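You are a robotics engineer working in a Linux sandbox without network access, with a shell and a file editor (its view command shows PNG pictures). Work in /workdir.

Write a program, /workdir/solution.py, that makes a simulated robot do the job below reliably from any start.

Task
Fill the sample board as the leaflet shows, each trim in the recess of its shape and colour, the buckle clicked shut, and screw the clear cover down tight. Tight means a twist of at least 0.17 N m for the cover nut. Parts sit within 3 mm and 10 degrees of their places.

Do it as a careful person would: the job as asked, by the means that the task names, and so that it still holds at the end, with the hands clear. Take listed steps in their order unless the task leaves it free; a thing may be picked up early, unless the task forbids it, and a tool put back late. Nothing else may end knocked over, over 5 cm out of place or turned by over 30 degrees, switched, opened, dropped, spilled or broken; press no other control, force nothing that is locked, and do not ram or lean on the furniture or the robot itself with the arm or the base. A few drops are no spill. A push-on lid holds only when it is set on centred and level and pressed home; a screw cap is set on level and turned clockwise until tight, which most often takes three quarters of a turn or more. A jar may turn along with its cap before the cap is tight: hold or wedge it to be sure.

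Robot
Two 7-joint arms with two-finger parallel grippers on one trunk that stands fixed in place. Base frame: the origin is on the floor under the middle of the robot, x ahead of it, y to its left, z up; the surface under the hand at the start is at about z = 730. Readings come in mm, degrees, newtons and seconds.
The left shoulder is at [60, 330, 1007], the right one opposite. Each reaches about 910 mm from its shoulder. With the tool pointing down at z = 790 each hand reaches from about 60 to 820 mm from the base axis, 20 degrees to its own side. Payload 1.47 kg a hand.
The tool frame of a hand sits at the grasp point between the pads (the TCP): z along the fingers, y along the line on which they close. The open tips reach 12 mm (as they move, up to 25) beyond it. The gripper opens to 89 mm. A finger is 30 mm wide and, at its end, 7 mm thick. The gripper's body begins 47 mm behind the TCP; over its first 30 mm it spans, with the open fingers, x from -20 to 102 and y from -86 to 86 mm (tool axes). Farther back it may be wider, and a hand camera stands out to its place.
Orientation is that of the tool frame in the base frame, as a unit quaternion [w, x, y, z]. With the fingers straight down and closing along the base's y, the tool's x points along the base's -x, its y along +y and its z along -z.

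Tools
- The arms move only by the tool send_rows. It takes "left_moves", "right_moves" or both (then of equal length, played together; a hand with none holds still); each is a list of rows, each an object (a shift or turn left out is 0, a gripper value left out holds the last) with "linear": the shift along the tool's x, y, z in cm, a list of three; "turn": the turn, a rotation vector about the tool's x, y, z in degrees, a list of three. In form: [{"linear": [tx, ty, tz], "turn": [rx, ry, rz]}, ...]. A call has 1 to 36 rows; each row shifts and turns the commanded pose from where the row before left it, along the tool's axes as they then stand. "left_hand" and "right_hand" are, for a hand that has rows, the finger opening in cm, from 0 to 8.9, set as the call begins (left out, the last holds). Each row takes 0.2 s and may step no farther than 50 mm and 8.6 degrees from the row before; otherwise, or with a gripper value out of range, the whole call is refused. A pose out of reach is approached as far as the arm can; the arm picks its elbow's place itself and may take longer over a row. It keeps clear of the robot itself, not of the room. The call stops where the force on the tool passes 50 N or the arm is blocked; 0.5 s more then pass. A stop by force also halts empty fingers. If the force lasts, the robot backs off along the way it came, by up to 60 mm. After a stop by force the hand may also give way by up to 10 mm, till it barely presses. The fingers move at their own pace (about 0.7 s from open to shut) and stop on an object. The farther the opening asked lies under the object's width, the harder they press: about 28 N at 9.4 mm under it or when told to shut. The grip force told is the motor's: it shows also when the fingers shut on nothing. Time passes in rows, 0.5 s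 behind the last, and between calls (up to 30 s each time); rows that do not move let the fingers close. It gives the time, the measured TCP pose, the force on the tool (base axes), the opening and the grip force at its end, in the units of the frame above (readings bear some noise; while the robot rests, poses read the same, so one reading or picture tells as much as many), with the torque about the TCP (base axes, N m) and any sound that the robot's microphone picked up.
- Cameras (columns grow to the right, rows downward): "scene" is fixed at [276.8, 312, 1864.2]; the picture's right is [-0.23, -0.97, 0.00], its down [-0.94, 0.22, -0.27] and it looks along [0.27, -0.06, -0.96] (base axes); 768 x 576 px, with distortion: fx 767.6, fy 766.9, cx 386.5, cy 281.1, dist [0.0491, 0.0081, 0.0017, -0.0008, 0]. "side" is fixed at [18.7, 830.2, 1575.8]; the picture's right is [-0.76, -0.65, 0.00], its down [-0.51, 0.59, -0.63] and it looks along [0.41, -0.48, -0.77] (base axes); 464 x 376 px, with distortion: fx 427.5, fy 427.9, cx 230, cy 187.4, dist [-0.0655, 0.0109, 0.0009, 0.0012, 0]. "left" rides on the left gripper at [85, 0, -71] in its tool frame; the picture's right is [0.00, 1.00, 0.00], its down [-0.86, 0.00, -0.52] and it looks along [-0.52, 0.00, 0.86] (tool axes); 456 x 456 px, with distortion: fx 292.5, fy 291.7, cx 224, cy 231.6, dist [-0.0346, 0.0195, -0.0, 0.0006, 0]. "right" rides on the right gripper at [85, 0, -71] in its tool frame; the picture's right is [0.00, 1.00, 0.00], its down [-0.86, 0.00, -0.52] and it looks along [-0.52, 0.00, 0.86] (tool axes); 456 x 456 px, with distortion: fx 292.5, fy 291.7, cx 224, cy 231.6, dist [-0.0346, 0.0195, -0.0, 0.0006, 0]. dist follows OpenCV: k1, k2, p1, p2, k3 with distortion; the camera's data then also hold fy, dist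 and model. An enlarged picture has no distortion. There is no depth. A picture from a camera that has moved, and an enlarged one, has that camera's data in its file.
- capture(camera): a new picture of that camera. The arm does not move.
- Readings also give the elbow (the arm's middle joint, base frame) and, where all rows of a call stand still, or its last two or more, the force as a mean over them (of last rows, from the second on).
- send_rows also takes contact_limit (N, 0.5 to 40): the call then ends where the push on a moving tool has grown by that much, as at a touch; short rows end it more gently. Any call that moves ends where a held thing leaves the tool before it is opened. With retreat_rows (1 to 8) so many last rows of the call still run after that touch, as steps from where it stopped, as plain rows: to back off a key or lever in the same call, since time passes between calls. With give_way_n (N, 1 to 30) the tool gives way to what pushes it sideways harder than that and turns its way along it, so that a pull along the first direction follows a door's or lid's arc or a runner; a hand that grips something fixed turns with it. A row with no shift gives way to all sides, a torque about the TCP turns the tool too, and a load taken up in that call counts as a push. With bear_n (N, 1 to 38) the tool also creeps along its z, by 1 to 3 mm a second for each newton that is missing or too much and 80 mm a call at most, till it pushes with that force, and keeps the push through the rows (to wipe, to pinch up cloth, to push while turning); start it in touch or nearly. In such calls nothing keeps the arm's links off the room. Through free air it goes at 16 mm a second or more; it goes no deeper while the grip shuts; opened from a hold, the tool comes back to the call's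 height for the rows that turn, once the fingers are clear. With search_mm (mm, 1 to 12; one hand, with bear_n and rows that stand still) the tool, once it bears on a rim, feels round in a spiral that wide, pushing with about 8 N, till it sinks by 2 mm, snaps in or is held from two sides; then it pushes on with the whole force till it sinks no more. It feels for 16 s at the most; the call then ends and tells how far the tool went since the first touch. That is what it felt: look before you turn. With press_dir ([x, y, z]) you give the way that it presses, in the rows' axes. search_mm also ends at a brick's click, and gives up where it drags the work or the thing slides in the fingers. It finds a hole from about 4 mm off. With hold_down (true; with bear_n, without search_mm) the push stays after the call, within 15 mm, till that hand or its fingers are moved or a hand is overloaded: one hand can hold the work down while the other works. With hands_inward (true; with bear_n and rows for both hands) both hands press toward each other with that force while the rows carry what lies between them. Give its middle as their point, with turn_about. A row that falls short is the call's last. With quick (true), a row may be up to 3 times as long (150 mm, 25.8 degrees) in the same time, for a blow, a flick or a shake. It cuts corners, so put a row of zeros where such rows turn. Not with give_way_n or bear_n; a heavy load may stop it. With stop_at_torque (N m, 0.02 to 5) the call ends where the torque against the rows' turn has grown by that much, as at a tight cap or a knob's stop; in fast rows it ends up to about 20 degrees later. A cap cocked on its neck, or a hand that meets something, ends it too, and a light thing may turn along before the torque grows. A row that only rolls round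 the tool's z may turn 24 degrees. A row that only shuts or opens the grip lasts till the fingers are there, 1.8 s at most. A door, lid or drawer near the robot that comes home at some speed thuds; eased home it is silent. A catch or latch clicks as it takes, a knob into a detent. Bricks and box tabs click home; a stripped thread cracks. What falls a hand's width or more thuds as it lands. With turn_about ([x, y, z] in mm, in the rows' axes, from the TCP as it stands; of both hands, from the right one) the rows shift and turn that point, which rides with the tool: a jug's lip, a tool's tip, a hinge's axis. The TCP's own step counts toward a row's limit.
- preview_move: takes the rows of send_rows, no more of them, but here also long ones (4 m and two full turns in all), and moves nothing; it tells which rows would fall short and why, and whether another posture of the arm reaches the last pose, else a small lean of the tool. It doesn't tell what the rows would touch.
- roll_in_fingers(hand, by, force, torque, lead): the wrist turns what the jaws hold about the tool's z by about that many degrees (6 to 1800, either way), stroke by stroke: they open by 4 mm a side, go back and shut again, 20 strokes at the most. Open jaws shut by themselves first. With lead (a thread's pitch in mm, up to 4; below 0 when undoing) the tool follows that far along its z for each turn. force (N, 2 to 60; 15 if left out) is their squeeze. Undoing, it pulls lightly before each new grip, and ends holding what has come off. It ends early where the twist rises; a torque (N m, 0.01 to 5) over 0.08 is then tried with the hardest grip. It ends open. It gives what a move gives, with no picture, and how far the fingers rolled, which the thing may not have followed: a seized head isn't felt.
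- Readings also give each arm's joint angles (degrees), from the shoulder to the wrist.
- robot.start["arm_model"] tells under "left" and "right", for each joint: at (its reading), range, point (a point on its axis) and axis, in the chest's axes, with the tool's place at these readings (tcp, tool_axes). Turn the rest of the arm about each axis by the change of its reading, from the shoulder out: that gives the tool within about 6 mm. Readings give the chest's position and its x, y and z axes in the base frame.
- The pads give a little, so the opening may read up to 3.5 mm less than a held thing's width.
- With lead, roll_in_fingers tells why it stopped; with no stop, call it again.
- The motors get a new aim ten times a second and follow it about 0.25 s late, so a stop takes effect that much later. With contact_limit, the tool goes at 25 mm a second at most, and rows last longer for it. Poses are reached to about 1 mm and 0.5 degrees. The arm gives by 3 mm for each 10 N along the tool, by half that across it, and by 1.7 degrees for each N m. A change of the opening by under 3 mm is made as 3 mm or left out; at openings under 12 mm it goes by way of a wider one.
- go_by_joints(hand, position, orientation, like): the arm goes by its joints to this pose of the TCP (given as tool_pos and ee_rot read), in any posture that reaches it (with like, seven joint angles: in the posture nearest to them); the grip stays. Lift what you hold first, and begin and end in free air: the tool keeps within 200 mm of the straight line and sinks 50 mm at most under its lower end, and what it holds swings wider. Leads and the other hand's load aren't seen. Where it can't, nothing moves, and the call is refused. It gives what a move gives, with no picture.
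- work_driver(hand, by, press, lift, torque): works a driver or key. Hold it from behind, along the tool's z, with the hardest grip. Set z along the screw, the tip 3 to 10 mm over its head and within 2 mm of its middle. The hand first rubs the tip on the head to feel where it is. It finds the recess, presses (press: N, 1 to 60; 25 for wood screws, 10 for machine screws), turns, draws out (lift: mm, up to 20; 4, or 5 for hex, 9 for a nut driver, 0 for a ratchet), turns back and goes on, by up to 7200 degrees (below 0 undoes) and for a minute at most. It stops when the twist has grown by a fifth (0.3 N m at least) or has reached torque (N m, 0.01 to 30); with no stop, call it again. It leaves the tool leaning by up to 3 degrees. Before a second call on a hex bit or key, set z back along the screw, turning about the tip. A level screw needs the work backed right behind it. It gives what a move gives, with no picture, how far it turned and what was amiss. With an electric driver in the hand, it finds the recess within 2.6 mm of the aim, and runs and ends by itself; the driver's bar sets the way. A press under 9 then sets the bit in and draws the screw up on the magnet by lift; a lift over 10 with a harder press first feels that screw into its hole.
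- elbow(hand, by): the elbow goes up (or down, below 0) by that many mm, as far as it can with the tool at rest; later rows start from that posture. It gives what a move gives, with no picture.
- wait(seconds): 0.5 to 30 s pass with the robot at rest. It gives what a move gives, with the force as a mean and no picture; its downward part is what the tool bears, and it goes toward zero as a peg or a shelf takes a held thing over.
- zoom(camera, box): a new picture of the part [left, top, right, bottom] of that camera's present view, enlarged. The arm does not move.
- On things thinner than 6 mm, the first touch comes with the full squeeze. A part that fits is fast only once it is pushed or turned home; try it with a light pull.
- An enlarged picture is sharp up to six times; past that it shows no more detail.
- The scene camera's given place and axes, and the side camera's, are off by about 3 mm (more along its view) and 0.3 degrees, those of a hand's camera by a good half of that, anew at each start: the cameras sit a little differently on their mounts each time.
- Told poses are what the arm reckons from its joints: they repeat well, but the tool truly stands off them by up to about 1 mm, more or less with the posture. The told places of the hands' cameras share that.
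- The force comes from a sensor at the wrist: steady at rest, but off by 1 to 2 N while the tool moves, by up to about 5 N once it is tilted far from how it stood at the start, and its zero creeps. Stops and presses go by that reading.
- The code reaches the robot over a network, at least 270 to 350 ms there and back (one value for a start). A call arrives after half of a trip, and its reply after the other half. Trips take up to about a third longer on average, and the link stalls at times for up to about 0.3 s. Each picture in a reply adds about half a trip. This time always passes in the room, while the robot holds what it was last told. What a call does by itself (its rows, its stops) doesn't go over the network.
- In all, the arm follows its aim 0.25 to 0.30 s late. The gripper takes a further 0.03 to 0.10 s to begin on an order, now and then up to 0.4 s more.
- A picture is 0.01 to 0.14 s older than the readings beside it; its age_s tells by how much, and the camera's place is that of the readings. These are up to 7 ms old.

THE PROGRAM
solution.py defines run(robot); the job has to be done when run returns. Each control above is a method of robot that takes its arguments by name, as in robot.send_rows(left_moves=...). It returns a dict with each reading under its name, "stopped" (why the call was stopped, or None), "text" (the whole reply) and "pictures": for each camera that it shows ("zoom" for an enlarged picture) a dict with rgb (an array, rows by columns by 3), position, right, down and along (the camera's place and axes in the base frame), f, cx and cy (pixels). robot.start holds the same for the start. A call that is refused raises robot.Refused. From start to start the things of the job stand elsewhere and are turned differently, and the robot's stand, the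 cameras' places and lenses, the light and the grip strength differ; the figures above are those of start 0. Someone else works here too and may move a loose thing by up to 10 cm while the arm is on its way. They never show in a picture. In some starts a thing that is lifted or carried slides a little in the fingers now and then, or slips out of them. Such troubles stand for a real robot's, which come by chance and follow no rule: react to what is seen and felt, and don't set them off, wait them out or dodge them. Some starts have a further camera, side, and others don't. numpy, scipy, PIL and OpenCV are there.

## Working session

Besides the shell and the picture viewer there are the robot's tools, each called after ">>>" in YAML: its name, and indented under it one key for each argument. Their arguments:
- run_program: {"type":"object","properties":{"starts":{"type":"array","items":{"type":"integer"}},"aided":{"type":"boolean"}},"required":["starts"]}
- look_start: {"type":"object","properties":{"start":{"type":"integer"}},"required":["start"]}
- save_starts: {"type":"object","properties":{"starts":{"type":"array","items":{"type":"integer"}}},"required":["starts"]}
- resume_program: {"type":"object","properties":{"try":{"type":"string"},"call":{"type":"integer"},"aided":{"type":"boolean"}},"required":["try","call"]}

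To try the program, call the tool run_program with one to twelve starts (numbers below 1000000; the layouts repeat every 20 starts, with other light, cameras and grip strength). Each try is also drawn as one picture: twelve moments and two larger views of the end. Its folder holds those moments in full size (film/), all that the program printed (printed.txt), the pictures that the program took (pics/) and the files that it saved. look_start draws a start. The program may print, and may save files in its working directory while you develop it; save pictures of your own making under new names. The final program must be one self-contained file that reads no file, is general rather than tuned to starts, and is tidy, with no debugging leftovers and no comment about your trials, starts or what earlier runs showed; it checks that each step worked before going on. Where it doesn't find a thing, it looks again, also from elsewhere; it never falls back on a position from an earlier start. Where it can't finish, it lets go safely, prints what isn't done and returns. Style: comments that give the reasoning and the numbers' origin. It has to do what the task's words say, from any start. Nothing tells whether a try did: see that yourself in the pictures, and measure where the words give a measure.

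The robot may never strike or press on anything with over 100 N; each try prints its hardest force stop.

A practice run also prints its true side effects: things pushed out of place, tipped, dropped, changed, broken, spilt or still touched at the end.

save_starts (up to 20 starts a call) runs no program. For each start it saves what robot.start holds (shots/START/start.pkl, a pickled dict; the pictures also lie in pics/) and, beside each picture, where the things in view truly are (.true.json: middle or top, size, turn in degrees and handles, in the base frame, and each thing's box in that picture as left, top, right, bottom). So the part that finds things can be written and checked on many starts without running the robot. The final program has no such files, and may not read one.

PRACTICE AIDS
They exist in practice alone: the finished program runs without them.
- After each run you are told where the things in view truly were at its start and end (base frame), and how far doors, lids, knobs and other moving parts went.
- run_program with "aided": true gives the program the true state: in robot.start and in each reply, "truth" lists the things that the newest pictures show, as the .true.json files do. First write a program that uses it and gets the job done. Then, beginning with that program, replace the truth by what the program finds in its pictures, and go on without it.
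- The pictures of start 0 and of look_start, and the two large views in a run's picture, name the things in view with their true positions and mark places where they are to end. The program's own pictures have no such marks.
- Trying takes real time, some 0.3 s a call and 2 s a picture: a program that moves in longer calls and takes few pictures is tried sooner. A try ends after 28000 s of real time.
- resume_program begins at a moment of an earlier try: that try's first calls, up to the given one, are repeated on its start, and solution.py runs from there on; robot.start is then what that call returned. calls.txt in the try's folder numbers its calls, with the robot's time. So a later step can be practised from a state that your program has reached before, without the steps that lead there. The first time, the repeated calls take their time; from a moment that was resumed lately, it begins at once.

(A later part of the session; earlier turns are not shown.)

```bash
cd /workdir && cat src/b_vision.py && cat dev/core.py dev/tr.py dev/mont.py
```

```text
# ---------------------------------------------------------------- pictures

class View:
    """An undistorted picture and the pose of its camera (x right, y down, z ahead)."""

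    def __init__(self, rgb, pose, focal, centre):
        self.rgb, self.pose, self.focal, self.centre = rgb, pose, focal, np.array(centre, float)
        self.size = np.array(rgb.shape[1::-1])
        self.blind = np.zeros(rgb.shape[:2], bool)      # where the robot hides the room

    def project(self, points):
        seen = (np.asarray(points, float) - self.pose[:3, 3]) @ self.pose[:3, :3]
        return self.centre + self.focal * seen[..., :2] / np.maximum(seen[..., 2:], 5.0)

    def on_plane(self, pixels, z):
        """Where the rays through some pixels meet a level plane."""
        flat = (np.asarray(pixels, float) - self.centre) / self.focal
        rays = flat @ self.pose[:3, :2].T + self.pose[:3, 2]
        return self.pose[:3, 3] + rays * (z - self.pose[2, 3]) / np.minimum(rays[..., 2:], -1e-3)

    def pixel_size(self, points):
        return (np.asarray(points, float) - self.pose[:3, 3]) @ self.pose[:3, 2] / self.focal

    def shows(self, points):
        pixels = np.rint(self.project(points)).astype(int)
        within = ((pixels >= 2) & (pixels < self.size - 2)).all(-1)
        pixels = np.clip(pixels, 0, self.size - 1)
        return within & ~self.blind[pixels[..., 1], pixels[..., 0]]

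    def mask(self, solids):
        """The pixels that convex solids cover."""
        mask = np.zeros(self.rgb.shape[:2], np.uint8)
        for solid in solids:
            fill(mask, self.project(solid))
        return mask > 0

    @cached_property
    def smooth(self):
        return cv2.GaussianBlur(self.rgb.astype(np.float32), (0, 0), 0.9)


def fill(image, pixels, value=1):
    corners = np.rint(np.clip(hull(pixels), -2e4, 2e4) * 16).astype(np.int32)
    cv2.fillConvexPoly(image, corners, value, shift=4)


def sample(image, pixels, how=cv2.INTER_LINEAR, border=cv2.BORDER_REPLICATE):
    return cv2.remap(image, pixels.astype(np.float32), None, how, borderMode=border)


def disc(radius):
    return cv2.getStructuringElement(cv2.MORPH_ELLIPSE, (2 * int(round(radius)) + 1,) * 2)


def vertex(before, peak, after):
    """Where a parabola through three samples peaks, from the middle one."""
    return np.clip((before - after) / np.minimum(2 * (before - 2 * peak + after), -1e-9), -1, 1)


def along_loop(loop, pixels, step):
    """Evenly spread points of a closed line, and its normals there in the picture."""
    sides = np.roll(pixels, -1, 0) - pixels
    lengths = norm(sides, axis=1) + 1e-9
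    ends = np.cumsum(lengths)
    stations = np.arange(step / 2, ends[-1], step)
    side = np.searchsorted(ends, stations)
    share = (1 - (ends[side] - stations) / lengths[side])[:, None]
    points = loop[side] * (1 - share) + np.roll(loop, -1, 0)[side] * share
    return points, (sides[:, ::-1] * (1, -1) / lengths[:, None])[side]


def visible_edges(view, shape, pose):
    """Points of a shape's outline and marks as a camera sees them, with their normals."""
    step = shape.radius / 20 / view.pixel_size(pose[:3, 3])
    outlines = []
    for solid in shape.solids:
        pixels = view.project(apply(pose, solid))
        order = hull_order(pixels)
        outlines.append((solid[order], pixels[order]))
    found = []
    for loop, pixels in outlines:
        points, normals = along_loop(loop, pixels, step)
        beyond = view.project(apply(pose, points)) + normals
        outer = np.ones(len(points), bool)
        for _, other in outlines:
            outer &= depth_inside(other, beyond) < 0
        found.append((points[outer], normals[outer]))
    if tilt_of(pose) < 45:
        found += [along_loop(mark, view.project(apply(pose, mark)), step) for mark in shape.marks]
    return tuple(np.vstack(column) for column in zip(*found))


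def nearest_edges(view, pixels, normals, reach):
    """How far along each normal the likeliest edge lies (pixels), and whether there is one."""
    half = int(np.ceil(1.6 * reach)) + 2
    offsets = np.arange(-half, half + 0.1, 0.5)
    lines = pixels[:, None] + offsets[:, None] * normals[:, None]
    sideways = (normals[:, ::-1] * (1, -1))[:, None]
    colours = sum(sample(view.smooth, lines + k * sideways) for k in (-1.5, 0, 1.5)) / 3
    slope = norm(colours[:, 2:] - colours[:, :-2], axis=2)
    # Contrast is taken against the brightness, so that edges in shadow count as well.
    # Grain stays under 0.02; from 0.12 on an edge is plain and only nearness decides.
    contrast = (slope / (norm(colours[:, 1:-1], axis=2) + 25))[:, 1:-1]
    peak = (slope[:, 1:-1] >= slope[:, :-2]) & (slope[:, 1:-1] > slope[:, 2:]) & (contrast > 0.02)
    merit = peak * np.minimum(contrast, 0.12) * np.exp(-0.5 * (offsets[2:-2] / reach) ** 2)
    best, rows = merit.argmax(1), np.arange(len(pixels))
    fine = vertex(slope[rows, best], slope[rows, best + 1], slope[rows, best + 2])
    return offsets[best + 2] + fine / 2, merit[rows, best] > 0


Fit = namedtuple("Fit", "pose support")     # support: the share of the edges that were found

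# How far a fit may move a thing along and about x, y and z, as standard deviations.
ON_FLOOR = (10, 10, 0, 0, 0, 20)
ANY_WAY = (10, 10, 10, 15, 15, 20)


def refine(views, shape, pose, freedom=ON_FLOOR, reach=2.0, axes=np.eye(3), edges=visible_edges):
    """Move a shape until its edges lie on those in the pictures, looking ever nearer."""
    spread = np.maximum(np.r_[freedom[:3], np.radians(freedom[3:])], 1e-6)
    moved, support = np.zeros(6), 0.0
    for near in np.geomspace(reach, 0.25, 7):
        slopes, misses, slack, wanted = [], [], [], 0
        middle = apply(pose, shape.middle)
        for view in views:
            points, normals = edges(view, shape, pose)
            points = apply(pose, points)
            shown = view.shows(points)
            if shown.sum() < 8:
                continue
            points, normals = points[shown], normals[shown]
            pixels, size = view.project(points), view.pixel_size(points)
            offsets, found = nearest_edges(view, pixels, normals, max(near / size.mean(), 1.2))
            outward = (normals * (pixels - view.centre)).sum(1) / view.focal
            across = np.c_[normals, -outward] @ view.pose[:3, :3].T
            slopes.append(np.c_[across @ axes, np.cross(points - middle, across) @ axes][found])
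            misses.append((offsets * size)[found])
            slack.append(np.maximum(0.25, 0.9 * size)[found])
            wanted += len(points)
        if sum(map(len, misses)) < 8:
            return Fit(pose, 0.0)
        slopes, misses, slack = np.vstack(slopes), np.concatenate(misses), np.concatenate(slack)
        step = np.zeros(6)
        for _ in range(4):
            # Neighbouring points err alike: all together count as 20 readings.
            weights = 20 / wanted / (slack / 2.5) ** 2
            weights = weights / (1 + ((misses - slopes @ step) / np.maximum(near / 2, slack / 2)) ** 2)
            step = np.linalg.solve((slopes.T * weights) @ slopes + np.diag(spread ** -2.0),
                                   (slopes.T * weights) @ misses - moved / spread ** 2)
        moved += step
        pose = (shift(*(middle + axes @ step[:3])) @ turn(*np.degrees(axes @ step[3:]))
                @ shift(*-middle) @ pose)
        support = (abs(misses - slopes @ step) < slack).sum() / wanted
    return Fit(pose, support)
import glob,sys,pickle,json,time
sys.path.insert(0,'/workdir/dev')
exec(compile(''.join(open(f).read() for f in sorted(glob.glob('/workdir/src/*.py'))),'/workdir/dev/joined.py','exec'))
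open('/workdir/dev/joined.py','w').write(''.join(open(f).read() for f in sorted(glob.glob('/workdir/src/*.py'))))
from mont import mont
np.set_printoptions(precision=2,suppress=True,linewidth=200)
def draw(view,items,scale=1,crop=None,edges=None):
    im=(255*(view.rgb/255.)**.6).astype(np.uint8)[:,:,::-1]; o=np.zeros(2)
    if crop is not None:
        c=view.project(crop[0]); r=int(crop[1]/view.pixel_size(crop[0])); o=np.rint(c)-r
        im=cv2.getRectSubPix(np.ascontiguousarray(im),(2*r+1,2*r+1),tuple(np.rint(c))); scale=crop[2]/(2*r+1)
    im=cv2.resize(im,None,fx=scale,fy=scale,interpolation=cv2.INTER_CUBIC if scale>1 else cv2.INTER_AREA)
    for shape,pose in items:
        p,n=(edges or visible_edges)(view,shape,pose)
        for u in (view.project(apply(pose,p))-o+.5)*scale-.5:
            if abs(u).max()<1e4: cv2.circle(im,tuple(np.rint(u*16).astype(int)),14,(0,0,255),-1,cv2.LINE_AA,4)
    return im
def show(pose): return f'{pose[:3,3]} yaw {wrap(yaw_of(pose)):.1f} tilt {tilt_of(pose):.1f}'
def oldview(run,name):
    pic=list(pickle.load(open(f'/workdir/runs/{run}/{name}.pkl','rb'))['pictures'].values())[0]
    D0=np.load('/workdir/dev/ba.npy')[:6]+np.array([0,.517,-.856,0,0,0])*5.8
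    T=shift(*(pic['position']-[0,0,730])); T[:3,:3]=Rotation.from_matrix(np.array([pic['right'],pic['down'],pic['along']]).T).as_matrix()
    return View(pic['rgb'],T@shift(*D0[:3])@turn(*D0[3:]),pic['f'],(pic['cx'],pic['cy']))
import json,glob,pickle
def truth(i):
    out={}
    for f in glob.glob(f'/workdir/shots/{i}/pics/*.true.json'):
        for t in json.load(open(f))['things']:
            out[(t['name'],tuple(t.get('centre',t.get('top',[]))))]=t
    return list(out.values())
if __name__=='__main__':
    import collections
    names=collections.Counter()
    for i in range(20):
        s=pickle.load(open(f'/workdir/shots/{i}/start.pkl','rb'))
        T=truth(i)
        for t in T: names[(t['name'],tuple(t['size']))]+=1
        print(i, s['left_tool_pos'], s['right_tool_pos'], s['chest position'], [ (t['centre'],t['yaw']) for t in T if t['name'] in('board cover','wide ladder buckle')], s['pictures']['scene']['position'], s['pictures']['left']['rgb'].shape, s['pictures']['left']['f'], list(s['pictures']))
    print(names)
import sys, cv2, numpy as np
def mont(ims,cols,size=None,gamma=0.6,out='/workdir/dev/v.png'):
    o=[]
    for im in ims:
        if isinstance(im,str): im=cv2.imread(im)
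        if im.ndim==2: im=cv2.cvtColor(im,cv2.COLOR_GRAY2BGR)
        if size: im=cv2.resize(im,(size,int(size*im.shape[0]/im.shape[1])),interpolation=cv2.INTER_AREA if size<im.shape[1] else cv2.INTER_CUBIC)
        o.append((255*(im/255.)**gamma).astype(np.uint8))
    h=max(i.shape[0] for i in o); w=max(i.shape[1] for i in o)
    rows=-(-len(o)//cols)
    M=np.zeros((rows*h,cols*w,3),np.uint8)
    for k,i in enumerate(o): M[k//cols*h:k//cols*h+i.shape[0],k%cols*w:k%cols*w+i.shape[1]]=i
    cv2.imwrite(out,M)
if __name__=='__main__':
    mont(sys.argv[3:],int(sys.argv[1]),int(sys.argv[2]) or None)
```

```bash
cd /workdir && cat dev/lib0.py
```

```text
import numpy as np, cv2, pickle, time
from scipy.spatial.transform import Rotation as Rot
def quat2R(q): return Rot.from_quat([q[1],q[2],q[3],q[0]]).as_matrix()
def R2quat(R):
    q=Rot.from_matrix(R).as_quat(); return [float(q[3]),float(q[0]),float(q[1]),float(q[2])]
def Rz(a): return Rot.from_euler('z',a,degrees=True).as_matrix()
def Ry(a): return Rot.from_euler('y',a,degrees=True).as_matrix()
def Rx(a): return Rot.from_euler('x',a,degrees=True).as_matrix()
DOWN=np.diag([-1.,1,-1])
def down(yaw=0,pitch=0): return Rz(yaw)@DOWN@Ry(pitch)
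class B:
    def __init__(s,robot):
        s.r=robot; s.last=robot.start; s.n=0
    def pose(s,h): return np.array(s.last[h+'_tool_pos'],float), quat2R(s.last[h+'_ee_rot'])
    def move(s,h,p,R=None,grip=None,step=40,astep=8,**kw):
        p0,R0=s.pose(h); p=np.array(p,float)
        if R is None: R=R0
        rv=Rot.from_matrix(R0.T@R).as_rotvec()
        n=int(max(1,np.ceil(np.linalg.norm(p-p0)/step),np.ceil(np.degrees(np.linalg.norm(rv))/astep)))
        n=min(n,36)
        rows=[]
        for i in range(n):
            Ri=R0@Rot.from_rotvec(rv*i/n).as_matrix()
            rows.append({'linear':list(map(float,Ri.T@(p-p0)/n/10)),'turn':list(map(float,np.degrees(rv)/n))})
        a={h+'_moves':rows}
        if grip is not None: a[h+'_hand']=grip/10
        s.last=s.r.send_rows(**a,**kw)
        p1,R1=s.pose(h)
        print('move',h,np.round(p,1),'err',np.round(p1-p,1),np.round(np.degrees(Rot.from_matrix(R.T@R1).as_rotvec()),2),s.last['stopped'],s.last['clock'],s.last[h+'_joint angles'],'F',s.last[h+'_wrist_force'],'gap',s.last[h+'_finger_gap'],list(s.last['pictures']))
        return s.last
    def save(s,name,rep):
        pickle.dump(rep,open(name+'.pkl','wb'))
        for k,v in rep['pictures'].items():
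            cv2.imwrite(name+'.png',v['rgb'][:,:,::-1])
    def cap(s,cam,name):
        rep=s.r.capture(camera=cam); s.save(name,rep); return rep
    def zoom(s,cam,box,name):
        rep=s.r.zoom(camera=cam,box=[int(b) for b in box]); s.save(name,rep); return rep
def proj(pic,P):
    d=np.array(P,float)-pic['position']
    z=d@pic['along']
    return np.array([pic['cx']+pic['f']*(d@pic['right'])/z,pic['cy']+pic['f']*(d@pic['down'])/z])
class Kin:
    def __init__(s,start,h):
        m=start['arm_model'][h]; c=np.array(start['chest position'],float)
        s.at=np.array(m['at']); s.range=np.array(m['range']); s.pt=np.array(m['point'])+c
        s.ax=np.array(m['axis']); s.ax/=np.linalg.norm(s.ax,axis=1)[:,None]
        s.tcp=np.array(m['tcp'])+c; s.R=np.array(m['tool_axes']).T
    def fk(s,q):
        R=np.eye(3); t=np.zeros(3); P=[];A=[]
        for i in range(7):
            P.append(R@s.pt[i]+t); A.append(R@s.ax[i])
            Ri=cv2.Rodrigues(s.ax[i]*np.radians(q[i]-s.at[i]))[0]
            t=t+R@(s.pt[i]-Ri@s.pt[i]); R=R@Ri
        return R@s.tcp+t,R@s.R,np.array(P),np.array(A)
    def ik(s,p,R,seed,margin=4):
        q=np.array(seed,float)
        lo,hi=s.range[:,0]+margin,s.range[:,1]-margin
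        q=np.clip(q,lo,hi)
        for it in range(60):
            p1,R1,P,A=s.fk(q)
            e=np.r_[p-p1,300*cv2.Rodrigues(R@R1.T)[0].ravel()]
            if np.linalg.norm(e)<0.3: return q
            J=np.vstack([np.cross(A,p1-P).T,300*A.T])
            for k in range(2):
                dq=np.degrees(J.T@np.linalg.solve(J@J.T+100*np.eye(6),e))
                bad=((q<=lo)&(dq<0))|((q>=hi)&(dq>0))
                if not bad.any(): break
                J[:,bad]=0
            q=np.clip(q+dq*min(1,20/np.abs(dq).max()),lo,hi)
        return None
    def canon(s,p,R):
        p=np.array(p,float); sg=np.sign(s.ax[0][2])
        b=np.degrees(np.arctan2(p[1]-s.pt[0][1],p[0]-s.pt[0][0]))
        yaw=np.degrees(np.arctan2(-R[0,1],R[1,1]))
        return s.ik(p,R,[sg*b,30,0,100,0,70,sg*((b-yaw)%360-180)])
def goj(b,h,p,R):
    k=Kin(b.r.start,h); q=k.canon(p,R)
    if q is None: print('no ik',p); return False
    try:
        b.last=b.r.go_by_joints(hand=h,position=list(map(float,p)),orientation=R2quat(R),like=list(map(float,q)))
    except b.r.Refused as e:
        print('refused',p,e); return False
    p1,R1=b.pose(h)
    print('goj',h,np.round(p,1),'err',np.round(p1-p,1),np.round(np.degrees(Rot.from_matrix(R.T@R1).as_rotvec()),2),b.last['stopped'],b.last['clock'],np.round(q),b.last[h+'_joint angles'],round(time.time()%10000,1))
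    return True
def campose(b,h):
    st=b.r.start; pic=st['pictures'][h]; p0=np.array(st[h+'_tool_pos']); R0=quat2R(st[h+'_ee_rot'])
    p,R=b.pose(h); o=dict(pic); T=R@R0.T
    o['position']=p+T@(pic['position']-p0)
    for k in('right','down','along'): o[k]=T@pic[k]
    return o
def zoomat(b,cam,P,rad,name):
    c=campose(b,cam) if cam in('left','right') else b.r.start['pictures'][cam]
    H,W=c['rgb'].shape[:2]
    uv=proj(c,P); r=max(38,c['f']*rad/((np.array(P)-c['position'])@c['along']))
    r=min(r,H/2)
    u=np.clip(uv[0],r,W-r); v=np.clip(uv[1],r,H-r)
    return b.zoom(cam,[u-r,v-r,u+r,v+r],name)
```

View /workdir/start0/pics/000_scene.png

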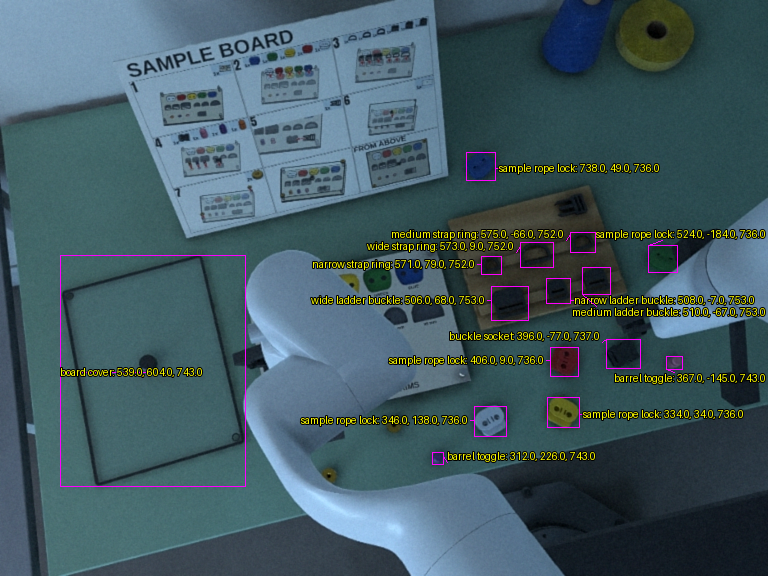

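```bash
cd /workdir && ls runs/002_start0 runs/004_start0 | grep -v pkl | tr '\n' ' '; cd dev; python3 mont.py 2 700 ../runs/002_start0/leaflet*.png ../runs/004_start0/bd0_f.png; cat rec.py
```

```text
runs/002_start0: board.png board2.png boardz.png calls.txt film film.png l1.png leaf.png leaf0.png leaf1.png leaf2.png leaf3.png leaf4.png leaf5.png leaf6.png leaf7.png leaf8.png pics printed.txt rack.png rackz.png sc.png solution.py  runs/004_start0: bd0_00.png bd0_01.png bd0_10.png bd0_11.png bd0_20.png bd0_21.png bd0_f.png bd1_00.png bd1_01.png bd1_10.png bd1_11.png bd1_20.png bd1_21.png bd1_f.png bd2_00.png bd2_01.png bd2_10.png bd2_11.png bd2_20.png bd2_21.png bd2_f.png bd3_00.png bd3_01.png bd3_10.png bd3_11.png bd3_20.png bd3_21.png bd3_f.png bd4_00.png bd4_01.png bd4_10.png bd4_11.png bd4_20.png bd4_21.png bd4_f.png bd5_00.png bd5_01.png bd5_10.png bd5_11.png bd5_20.png bd5_21.png bd5_f.png calls.txt cv0_c0.png cv0_c1.png cv0_f.png cv0_h0.png cv0_h1.png cv0_k.png cv1_c0.png cv1_c1.png cv1_f.png cv1_h0.png cv1_h1.png cv1_k.png film film.png fing0.png fing15.png fing25.png fing35.png fing45.png fing55.png fing70.png fing89.png grip0_0.png grip0_20.png grip0_45.png grip0_89.png grip90_0.png grip90_20.png grip90_45.png grip90_89.png holeside0.png holetop0.png knobside0.png knobside90.png knobtop0.png knobtop90.png pics postside0.png posttop0.png printed.txt recside90.png rectop0.png rectop90.png solution.py studside90.png studtop0.png studtop90.png from core import *
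from scipy.spatial import cKDTree
xb=np.load('ba.npy')
V=[]
for k in range(6):
    for i in range(3):
        for j in range(2):
            v=oldview('004_start0',f'bd{k}_{i}{j}'); d=xb[7+6*k:13+6*k]; v.pose=v.pose@shift(*d[:3])@turn(*d[3:]); V.append(v)
Z=740.05+5.8-730
B=level(514.7,299.1,Z-16,-90)
def meas(loop,z,near,reach=1.0):
    """edge points on plane z seen on the near (occluding) or far side"""
    out=[]
    loop=hull(loop); p,n=along_loop(at_height(loop,z),loop,1.0)
    for v in V:
        w=apply(B,p); nw=np.c_[n,0*n[:,0]]@B[:3,:3].T; d=v.pose[:3,3]-w; s=(d*nw).sum(1)/d[:,2]
        ok=v.shows(w)&((s>.02) if near else (s<-.5))
        if ok.sum()<3: continue
        px=v.project(w[ok]); t=v.project(w[ok]+np.cross([0,0,1],nw[ok])*.1)-px; nr=t[:,::-1]*(1,-1); nr/=norm(nr,axis=1)[:,None]
        o,f=nearest_edges(v,px,nr,reach/v.pixel_size(w[ok]).mean())
        out.append(np.c_[apply(inv(B),v.on_plane((px+o[:,None]*nr)[f],Z-16+z))[:,:2],s[ok][f]])
    return np.vstack(out)
def fit(name,build,p0,near=True):
    p=np.array(p0,float)
    for reach in (1.5,.6):
        P=meas(build(*p),16,near,reach)
        r=least_squares(lambda p:depth_inside(hull(build(*p)),P),p,loss='cauchy',f_scale=.1,diff_step=1e-3); p=r.x
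    P=meas(build(*p),13,False,.6); dep=3-np.median(depth_inside(hull(build(*p)),P)/P[:,2])
    print(name,p,len(r.fun),(abs(r.fun)<.2).mean().round(2),'depth',dep.round(2))
fit('board',lambda a,b,c,d:rounded(a,b,c,d),[-148,148,-107,107],False)
for u in (-100,-50,.01,50,100): fit('lock',lambda u,v,c:grown(LOCK.points,c)+(u,v),[u,73.3,.7])
for s,u in ((20,-118),(25,-80),(38,-33)): fit('lad',lambda u,v,a,b,r0,r1:rounded(-a,a,-b,b,r0,r1)+(u,v),[u,12,s/2+4.7,.275*s+11.7,3,10])
for s,u in ((20,22),(25,62),(38,111)): fit('ring',lambda u,v,a,b,r0:rounded(-a,a,-b,b,r0,a)+(u,v),[u,12,s/2+5.2,s/4+7.95,3])
for u in (-104,-66,-28): fit('tog',lambda u,v,r:arc(r,step=5)+(u,v),[u,-58,8.1])
fit('sock',lambda u,v,c:grown(SOCKET.points,c)+(u,v),[42,-58,.7])[ WARN:0@0.018] global loadsave.cpp:275 findDecoder imread_('../runs/002_start0/leaflet*.png'): can't open/read file: check file path/integrity
Traceback (most recent call last):
  File "/workdir/dev/mont.py", line 15, in <module>
    mont(sys.argv[3:],int(sys.argv[1]),int(sys.argv[2]) or None)
    ~~~~^^^^^^^^^^^^^^^^^^^^^^^^^^^^^^^^^^^^^^^^^^^^^^^^^^^^^^^^
  File "/workdir/dev/mont.py", line 6, in mont
    if im.ndim==2: im=cv2.cvtColor(im,cv2.COLOR_GRAY2BGR)
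       ^^^^^^^
AttributeError: 'NoneType' object has no attribute 'ndim'
```

View /workdir/dev/v.png

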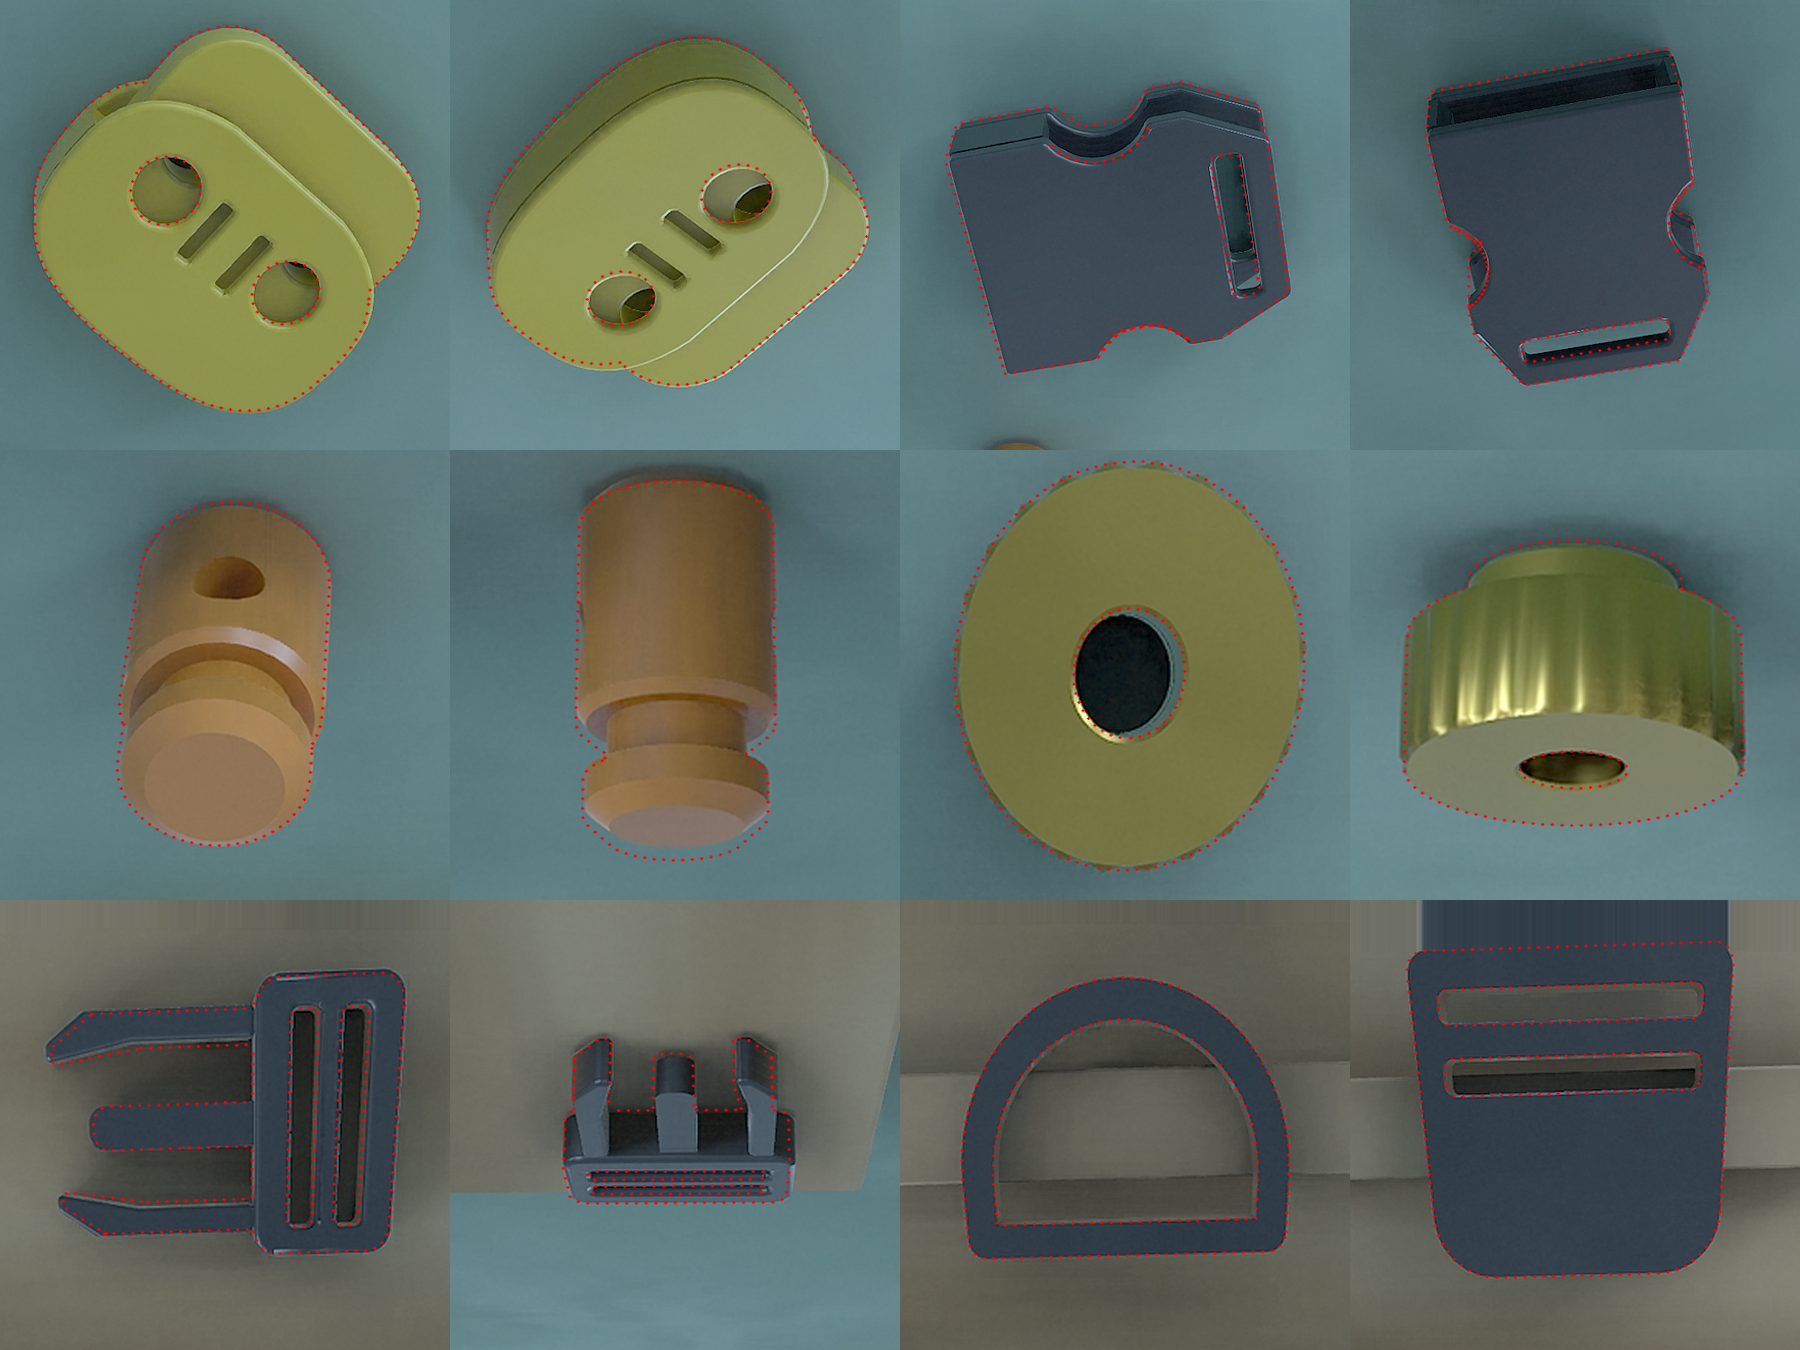

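```bash
cd /workdir/dev; python3 mont.py 3 560 ../runs/002_start0/leaf8.png ../runs/004_start0/bd0_f.png ../runs/004_start0/bd0_11.png ../runs/004_start0/cv0_f.png ../runs/004_start0/cv0_h0.png ../runs/004_start0/fing35.png
```

```text
(no output)
```

View /workdir/dev/v.png

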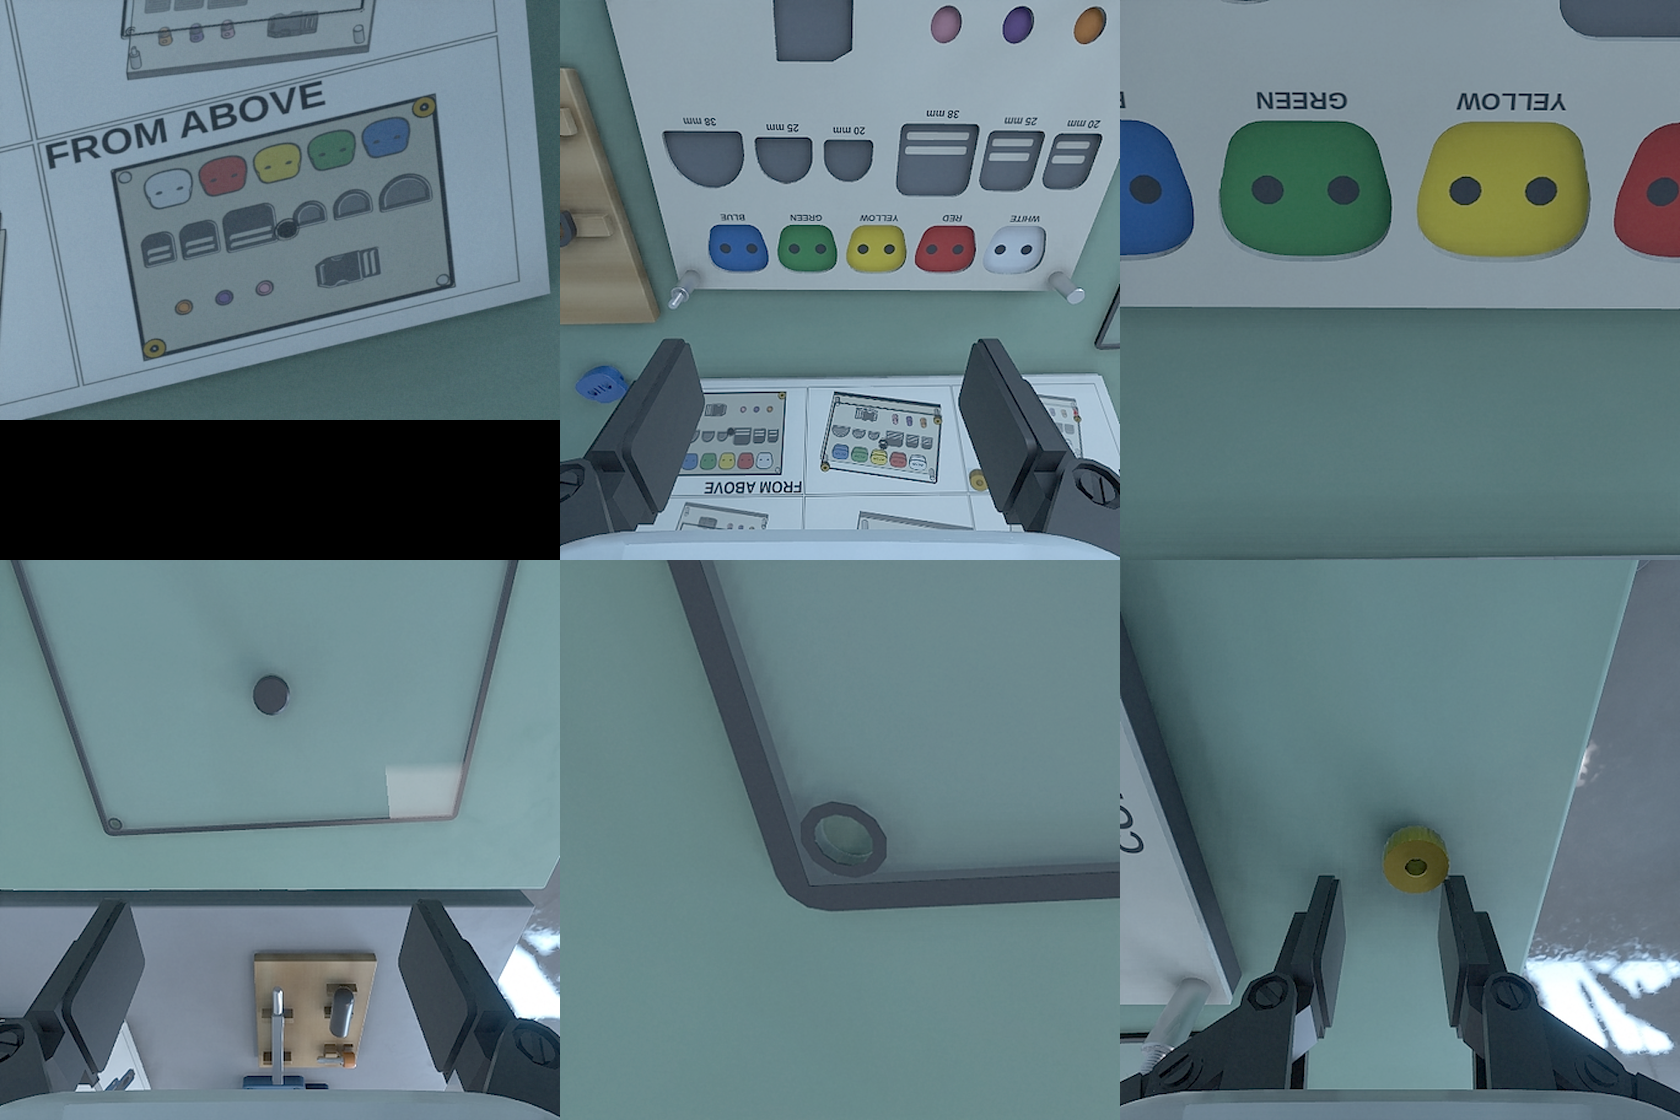

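```bash
cd /workdir; sed -n '/^def run/,$p' runs/005_start0/solution.py; cut -c1-170 runs/005_start0/printed.txt | head -120
```

```text
def run(robot):
    b=B(robot); h='left'
    out=open('log.txt','w')
    P=np.array([520.,250,820]); R=down(90)
    goj(b,h,P,R)
    c=P.copy()
    def rep(tag):
        p,R1=b.pose(h)
        print(tag,np.round(c-P,2),'meas',np.round(p-P,1),'err',np.round(p-c,1),np.round(np.degrees(Rot.from_matrix(R1@R.T).as_rotvec()),2),b.last['clock'],file=out)
    def step(d,n=1,pad=0,**kw):
        nonlocal c
        d=np.array(d,float); c=c+d
        b.last=robot.send_rows(left_moves=[{'linear':list(map(float,R.T@d/10/n))}]*n+[{'linear':[0,0,0]}]*pad,**kw)
        rep(f'step {d} {n} {pad} {kw}')
    rep('goj')
    for i in range(2):
        b.last=robot.wait(seconds=1); rep('wait')
    for i in range(3): step([0,0,0])
    for i in range(8): step([.2,0,0])
    for i in range(8): step([-.2,0,0])
    for i in range(6): step([0,.3,0])
    for i in range(6): step([0,-.3,0])
    for i in range(3):
        step([0,0,30],2); b.last=robot.wait(seconds=1); rep('wait')
        step([0,0,-30],2); b.last=robot.wait(seconds=1); rep('wait')
    for i in range(3):
        step([0,0,6],2)
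        step([0,0,-6],6,contact_limit=5)
    for i in range(6): step([0,0,-1])
    print(' '*3000)
goj left [520. 250. 820.] err [-0.1  0.2 -0.6] [ 0.08  0.08 -0.  ] None 5.6 [ 10.  12.  -0. 128.  -0.  39. -80.] [7.6, 12.2, 2.2, 128.5, -0.6, 39.1, -79.7] 9041.5
                                                                                                                                                                          
```

```bash
cd /workdir; cut -c1-150 runs/005_start0/log.txt | sed 's/  */ /g' | awk -F'err' '{split($1,a,"meas"); print substr(a[1],1,28), "err" $2}' | sed -n '1,14p;35,70p'
```

```text
goj [0. 0. 0.]  err [-0.1 0.2 -0.6] [-0.08 -0.08 0. ] 5.6
wait [0. 0. 0.]  err [ 0. 0.3 -0.3] [-0.08 -0.24 0. ] 7.5
wait [0. 0. 0.]  err [ 0. 0.3 -0.3] [-0.08 -0.24 0. ] 9.3
step [0. 0. 0.] 1 0 {} [0. 0 err [ 0. 0.3 -0.3] [-0.08 -0.24 0. ] 10.5
step [0. 0. 0.] 1 0 {} [0. 0 err [ 0. 0.3 -0.3] [-0.08 -0.24 0. ] 11.5
step [0. 0. 0.] 1 0 {} [0. 0 err [ 0. 0.3 -0.3] [-0.08 -0.24 0. ] 12.7
step [0.2 0. 0. ] 1 0 {} [0. err [-0.2 0.3 -0.2] [-0.08 -0.24 0. ] 13.8
step [0.2 0. 0. ] 1 0 {} [0. err [ 0.3 0.1 -0.6] [-0.08 -0.24 0. ] 14.8
step [0.2 0. 0. ] 1 0 {} [0. err [-0. 0.1 -0.6] [-0.08 -0.24 0. ] 15.9
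step [0.2 0. 0. ] 1 0 {} [0. err [-0.2 0. -0.6] [-0.08 -0.24 0. ] 17.0
step [0.2 0. 0. ] 1 0 {} [1. err [-0.4 0.1 -0.6] [-0.08 -0.24 0. ] 18.1
step [0.2 0. 0. ] 1 0 {} [1. err [-0.6 0. -0.6] [-0.08 -0.24 0. ] 19.3
step [0.2 0. 0. ] 1 0 {} [1. err [-0.8 0. -0.6] [-0.08 -0.24 0. ] 20.3
step [0.2 0. 0. ] 1 0 {} [1. err [-0.1 -0.3 -0.1] [-0.08 -0.08 0. ] 21.4
step [ 0. 0. 30.] 2 0 {} [ 0 err [-0.3 0.3 -0.2] [-0.08 -0.08 0. ] 45.1
wait [ 0. 0. 30.]  err [-0.2 0.3 0.2] [-0.08 -0.08 0. ] 47.0
step [ 0. 0. -30.] 2 0 {} [0 err [0. 0.1 0. ] [-0.08 -0.08 0. ] 48.3
wait [0. 0. 0.]  err [-0.2 0.2 0.2] [-0.08 -0.24 0. ] 50.2
step [ 0. 0. 30.] 2 0 {} [ 0 err [-0.3 0.2 0.2] [-0.08 -0.24 0. ] 51.5
wait [ 0. 0. 30.]  err [-0.1 0.1 0.1] [-0.08 -0.08 0. ] 53.4
step [ 0. 0. -30.] 2 0 {} [0 err [0.5 0. 0.2] [-0.08 -0.08 0. ] 54.8
wait [0. 0. 0.]  err [0.3 0. 0.4] [-0.08 -0.24 0. ] 56.7
step [ 0. 0. 30.] 2 0 {} [ 0 err [-0.8 0.3 0. ] [-0.08 -0.24 0. ] 58.0
wait [ 0. 0. 30.]  err [-0.2 0.2 0.3] [-0.08 -0.08 0. ] 59.8
step [ 0. 0. -30.] 2 0 {} [0 err [-0.1 0.3 -0.1] [-0.08 -0.08 0. ] 61.1
wait [0. 0. 0.]  err [-0.3 0.3 0. ] [-0.08 -0.24 0. ] 63.0
step [0. 0. 6.] 2 0 {} [0. 0 err [-0.4 0.4 0.1] [-0.08 -0.24 0. ] 64.4
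step [ 0. 0. -6.] 6 0 {'cont err [ 0.1 0.2 -0.2] [-0.08 -0.08 0. ] 66.6
step [0. 0. 6.] 2 0 {} [0. 0 err [ 0.1 0.3 -0.4] [-0.08 -0.24 0. ] 67.9
step [ 0. 0. -6.] 6 0 {'cont err [ 0.3 0.6 -0.1] [-0.08 -0.08 0. ] 70.1
step [0. 0. 6.] 2 0 {} [0. 0 err [0.2 0.4 0. ] [-0.08 -0.08 0. ] 71.4
step [ 0. 0. -6.] 6 0 {'cont err [ 0.4 -0.4 -0.2] [-0.08 -0.08 0. ] 73.5
step [ 0. 0. -1.] 1 0 {} [ 0 err [ 0.4 -0.6 0. ] [-0.08 -0.08 0. ] 74.6
step [ 0. 0. -1.] 1 0 {} [ 0 err [ 0.3 -0.4 0. ] [-0.08 -0.08 0. ] 75.7
step [ 0. 0. -1.] 1 0 {} [ 0 err [ 0.4 -0.4 -0.4] [-0.08 -0.08 0. ] 76.8
step [ 0. 0. -1.] 1 0 {} [ 0 err [ 0.2 -0.2 0.1] [-0.08 -0.08 0. ] 77.9
step [ 0. 0. -1.] 1 0 {} [ 0 err [ 0.2 -0.5 -0.2] [-0.08 -0.08 0. ] 79.0
step [ 0. 0. -1.] 1 0 {} [ 0 err [ 0.4 -0.3 -0.1] [-0.08 -0.08 0. ] 80.0
```

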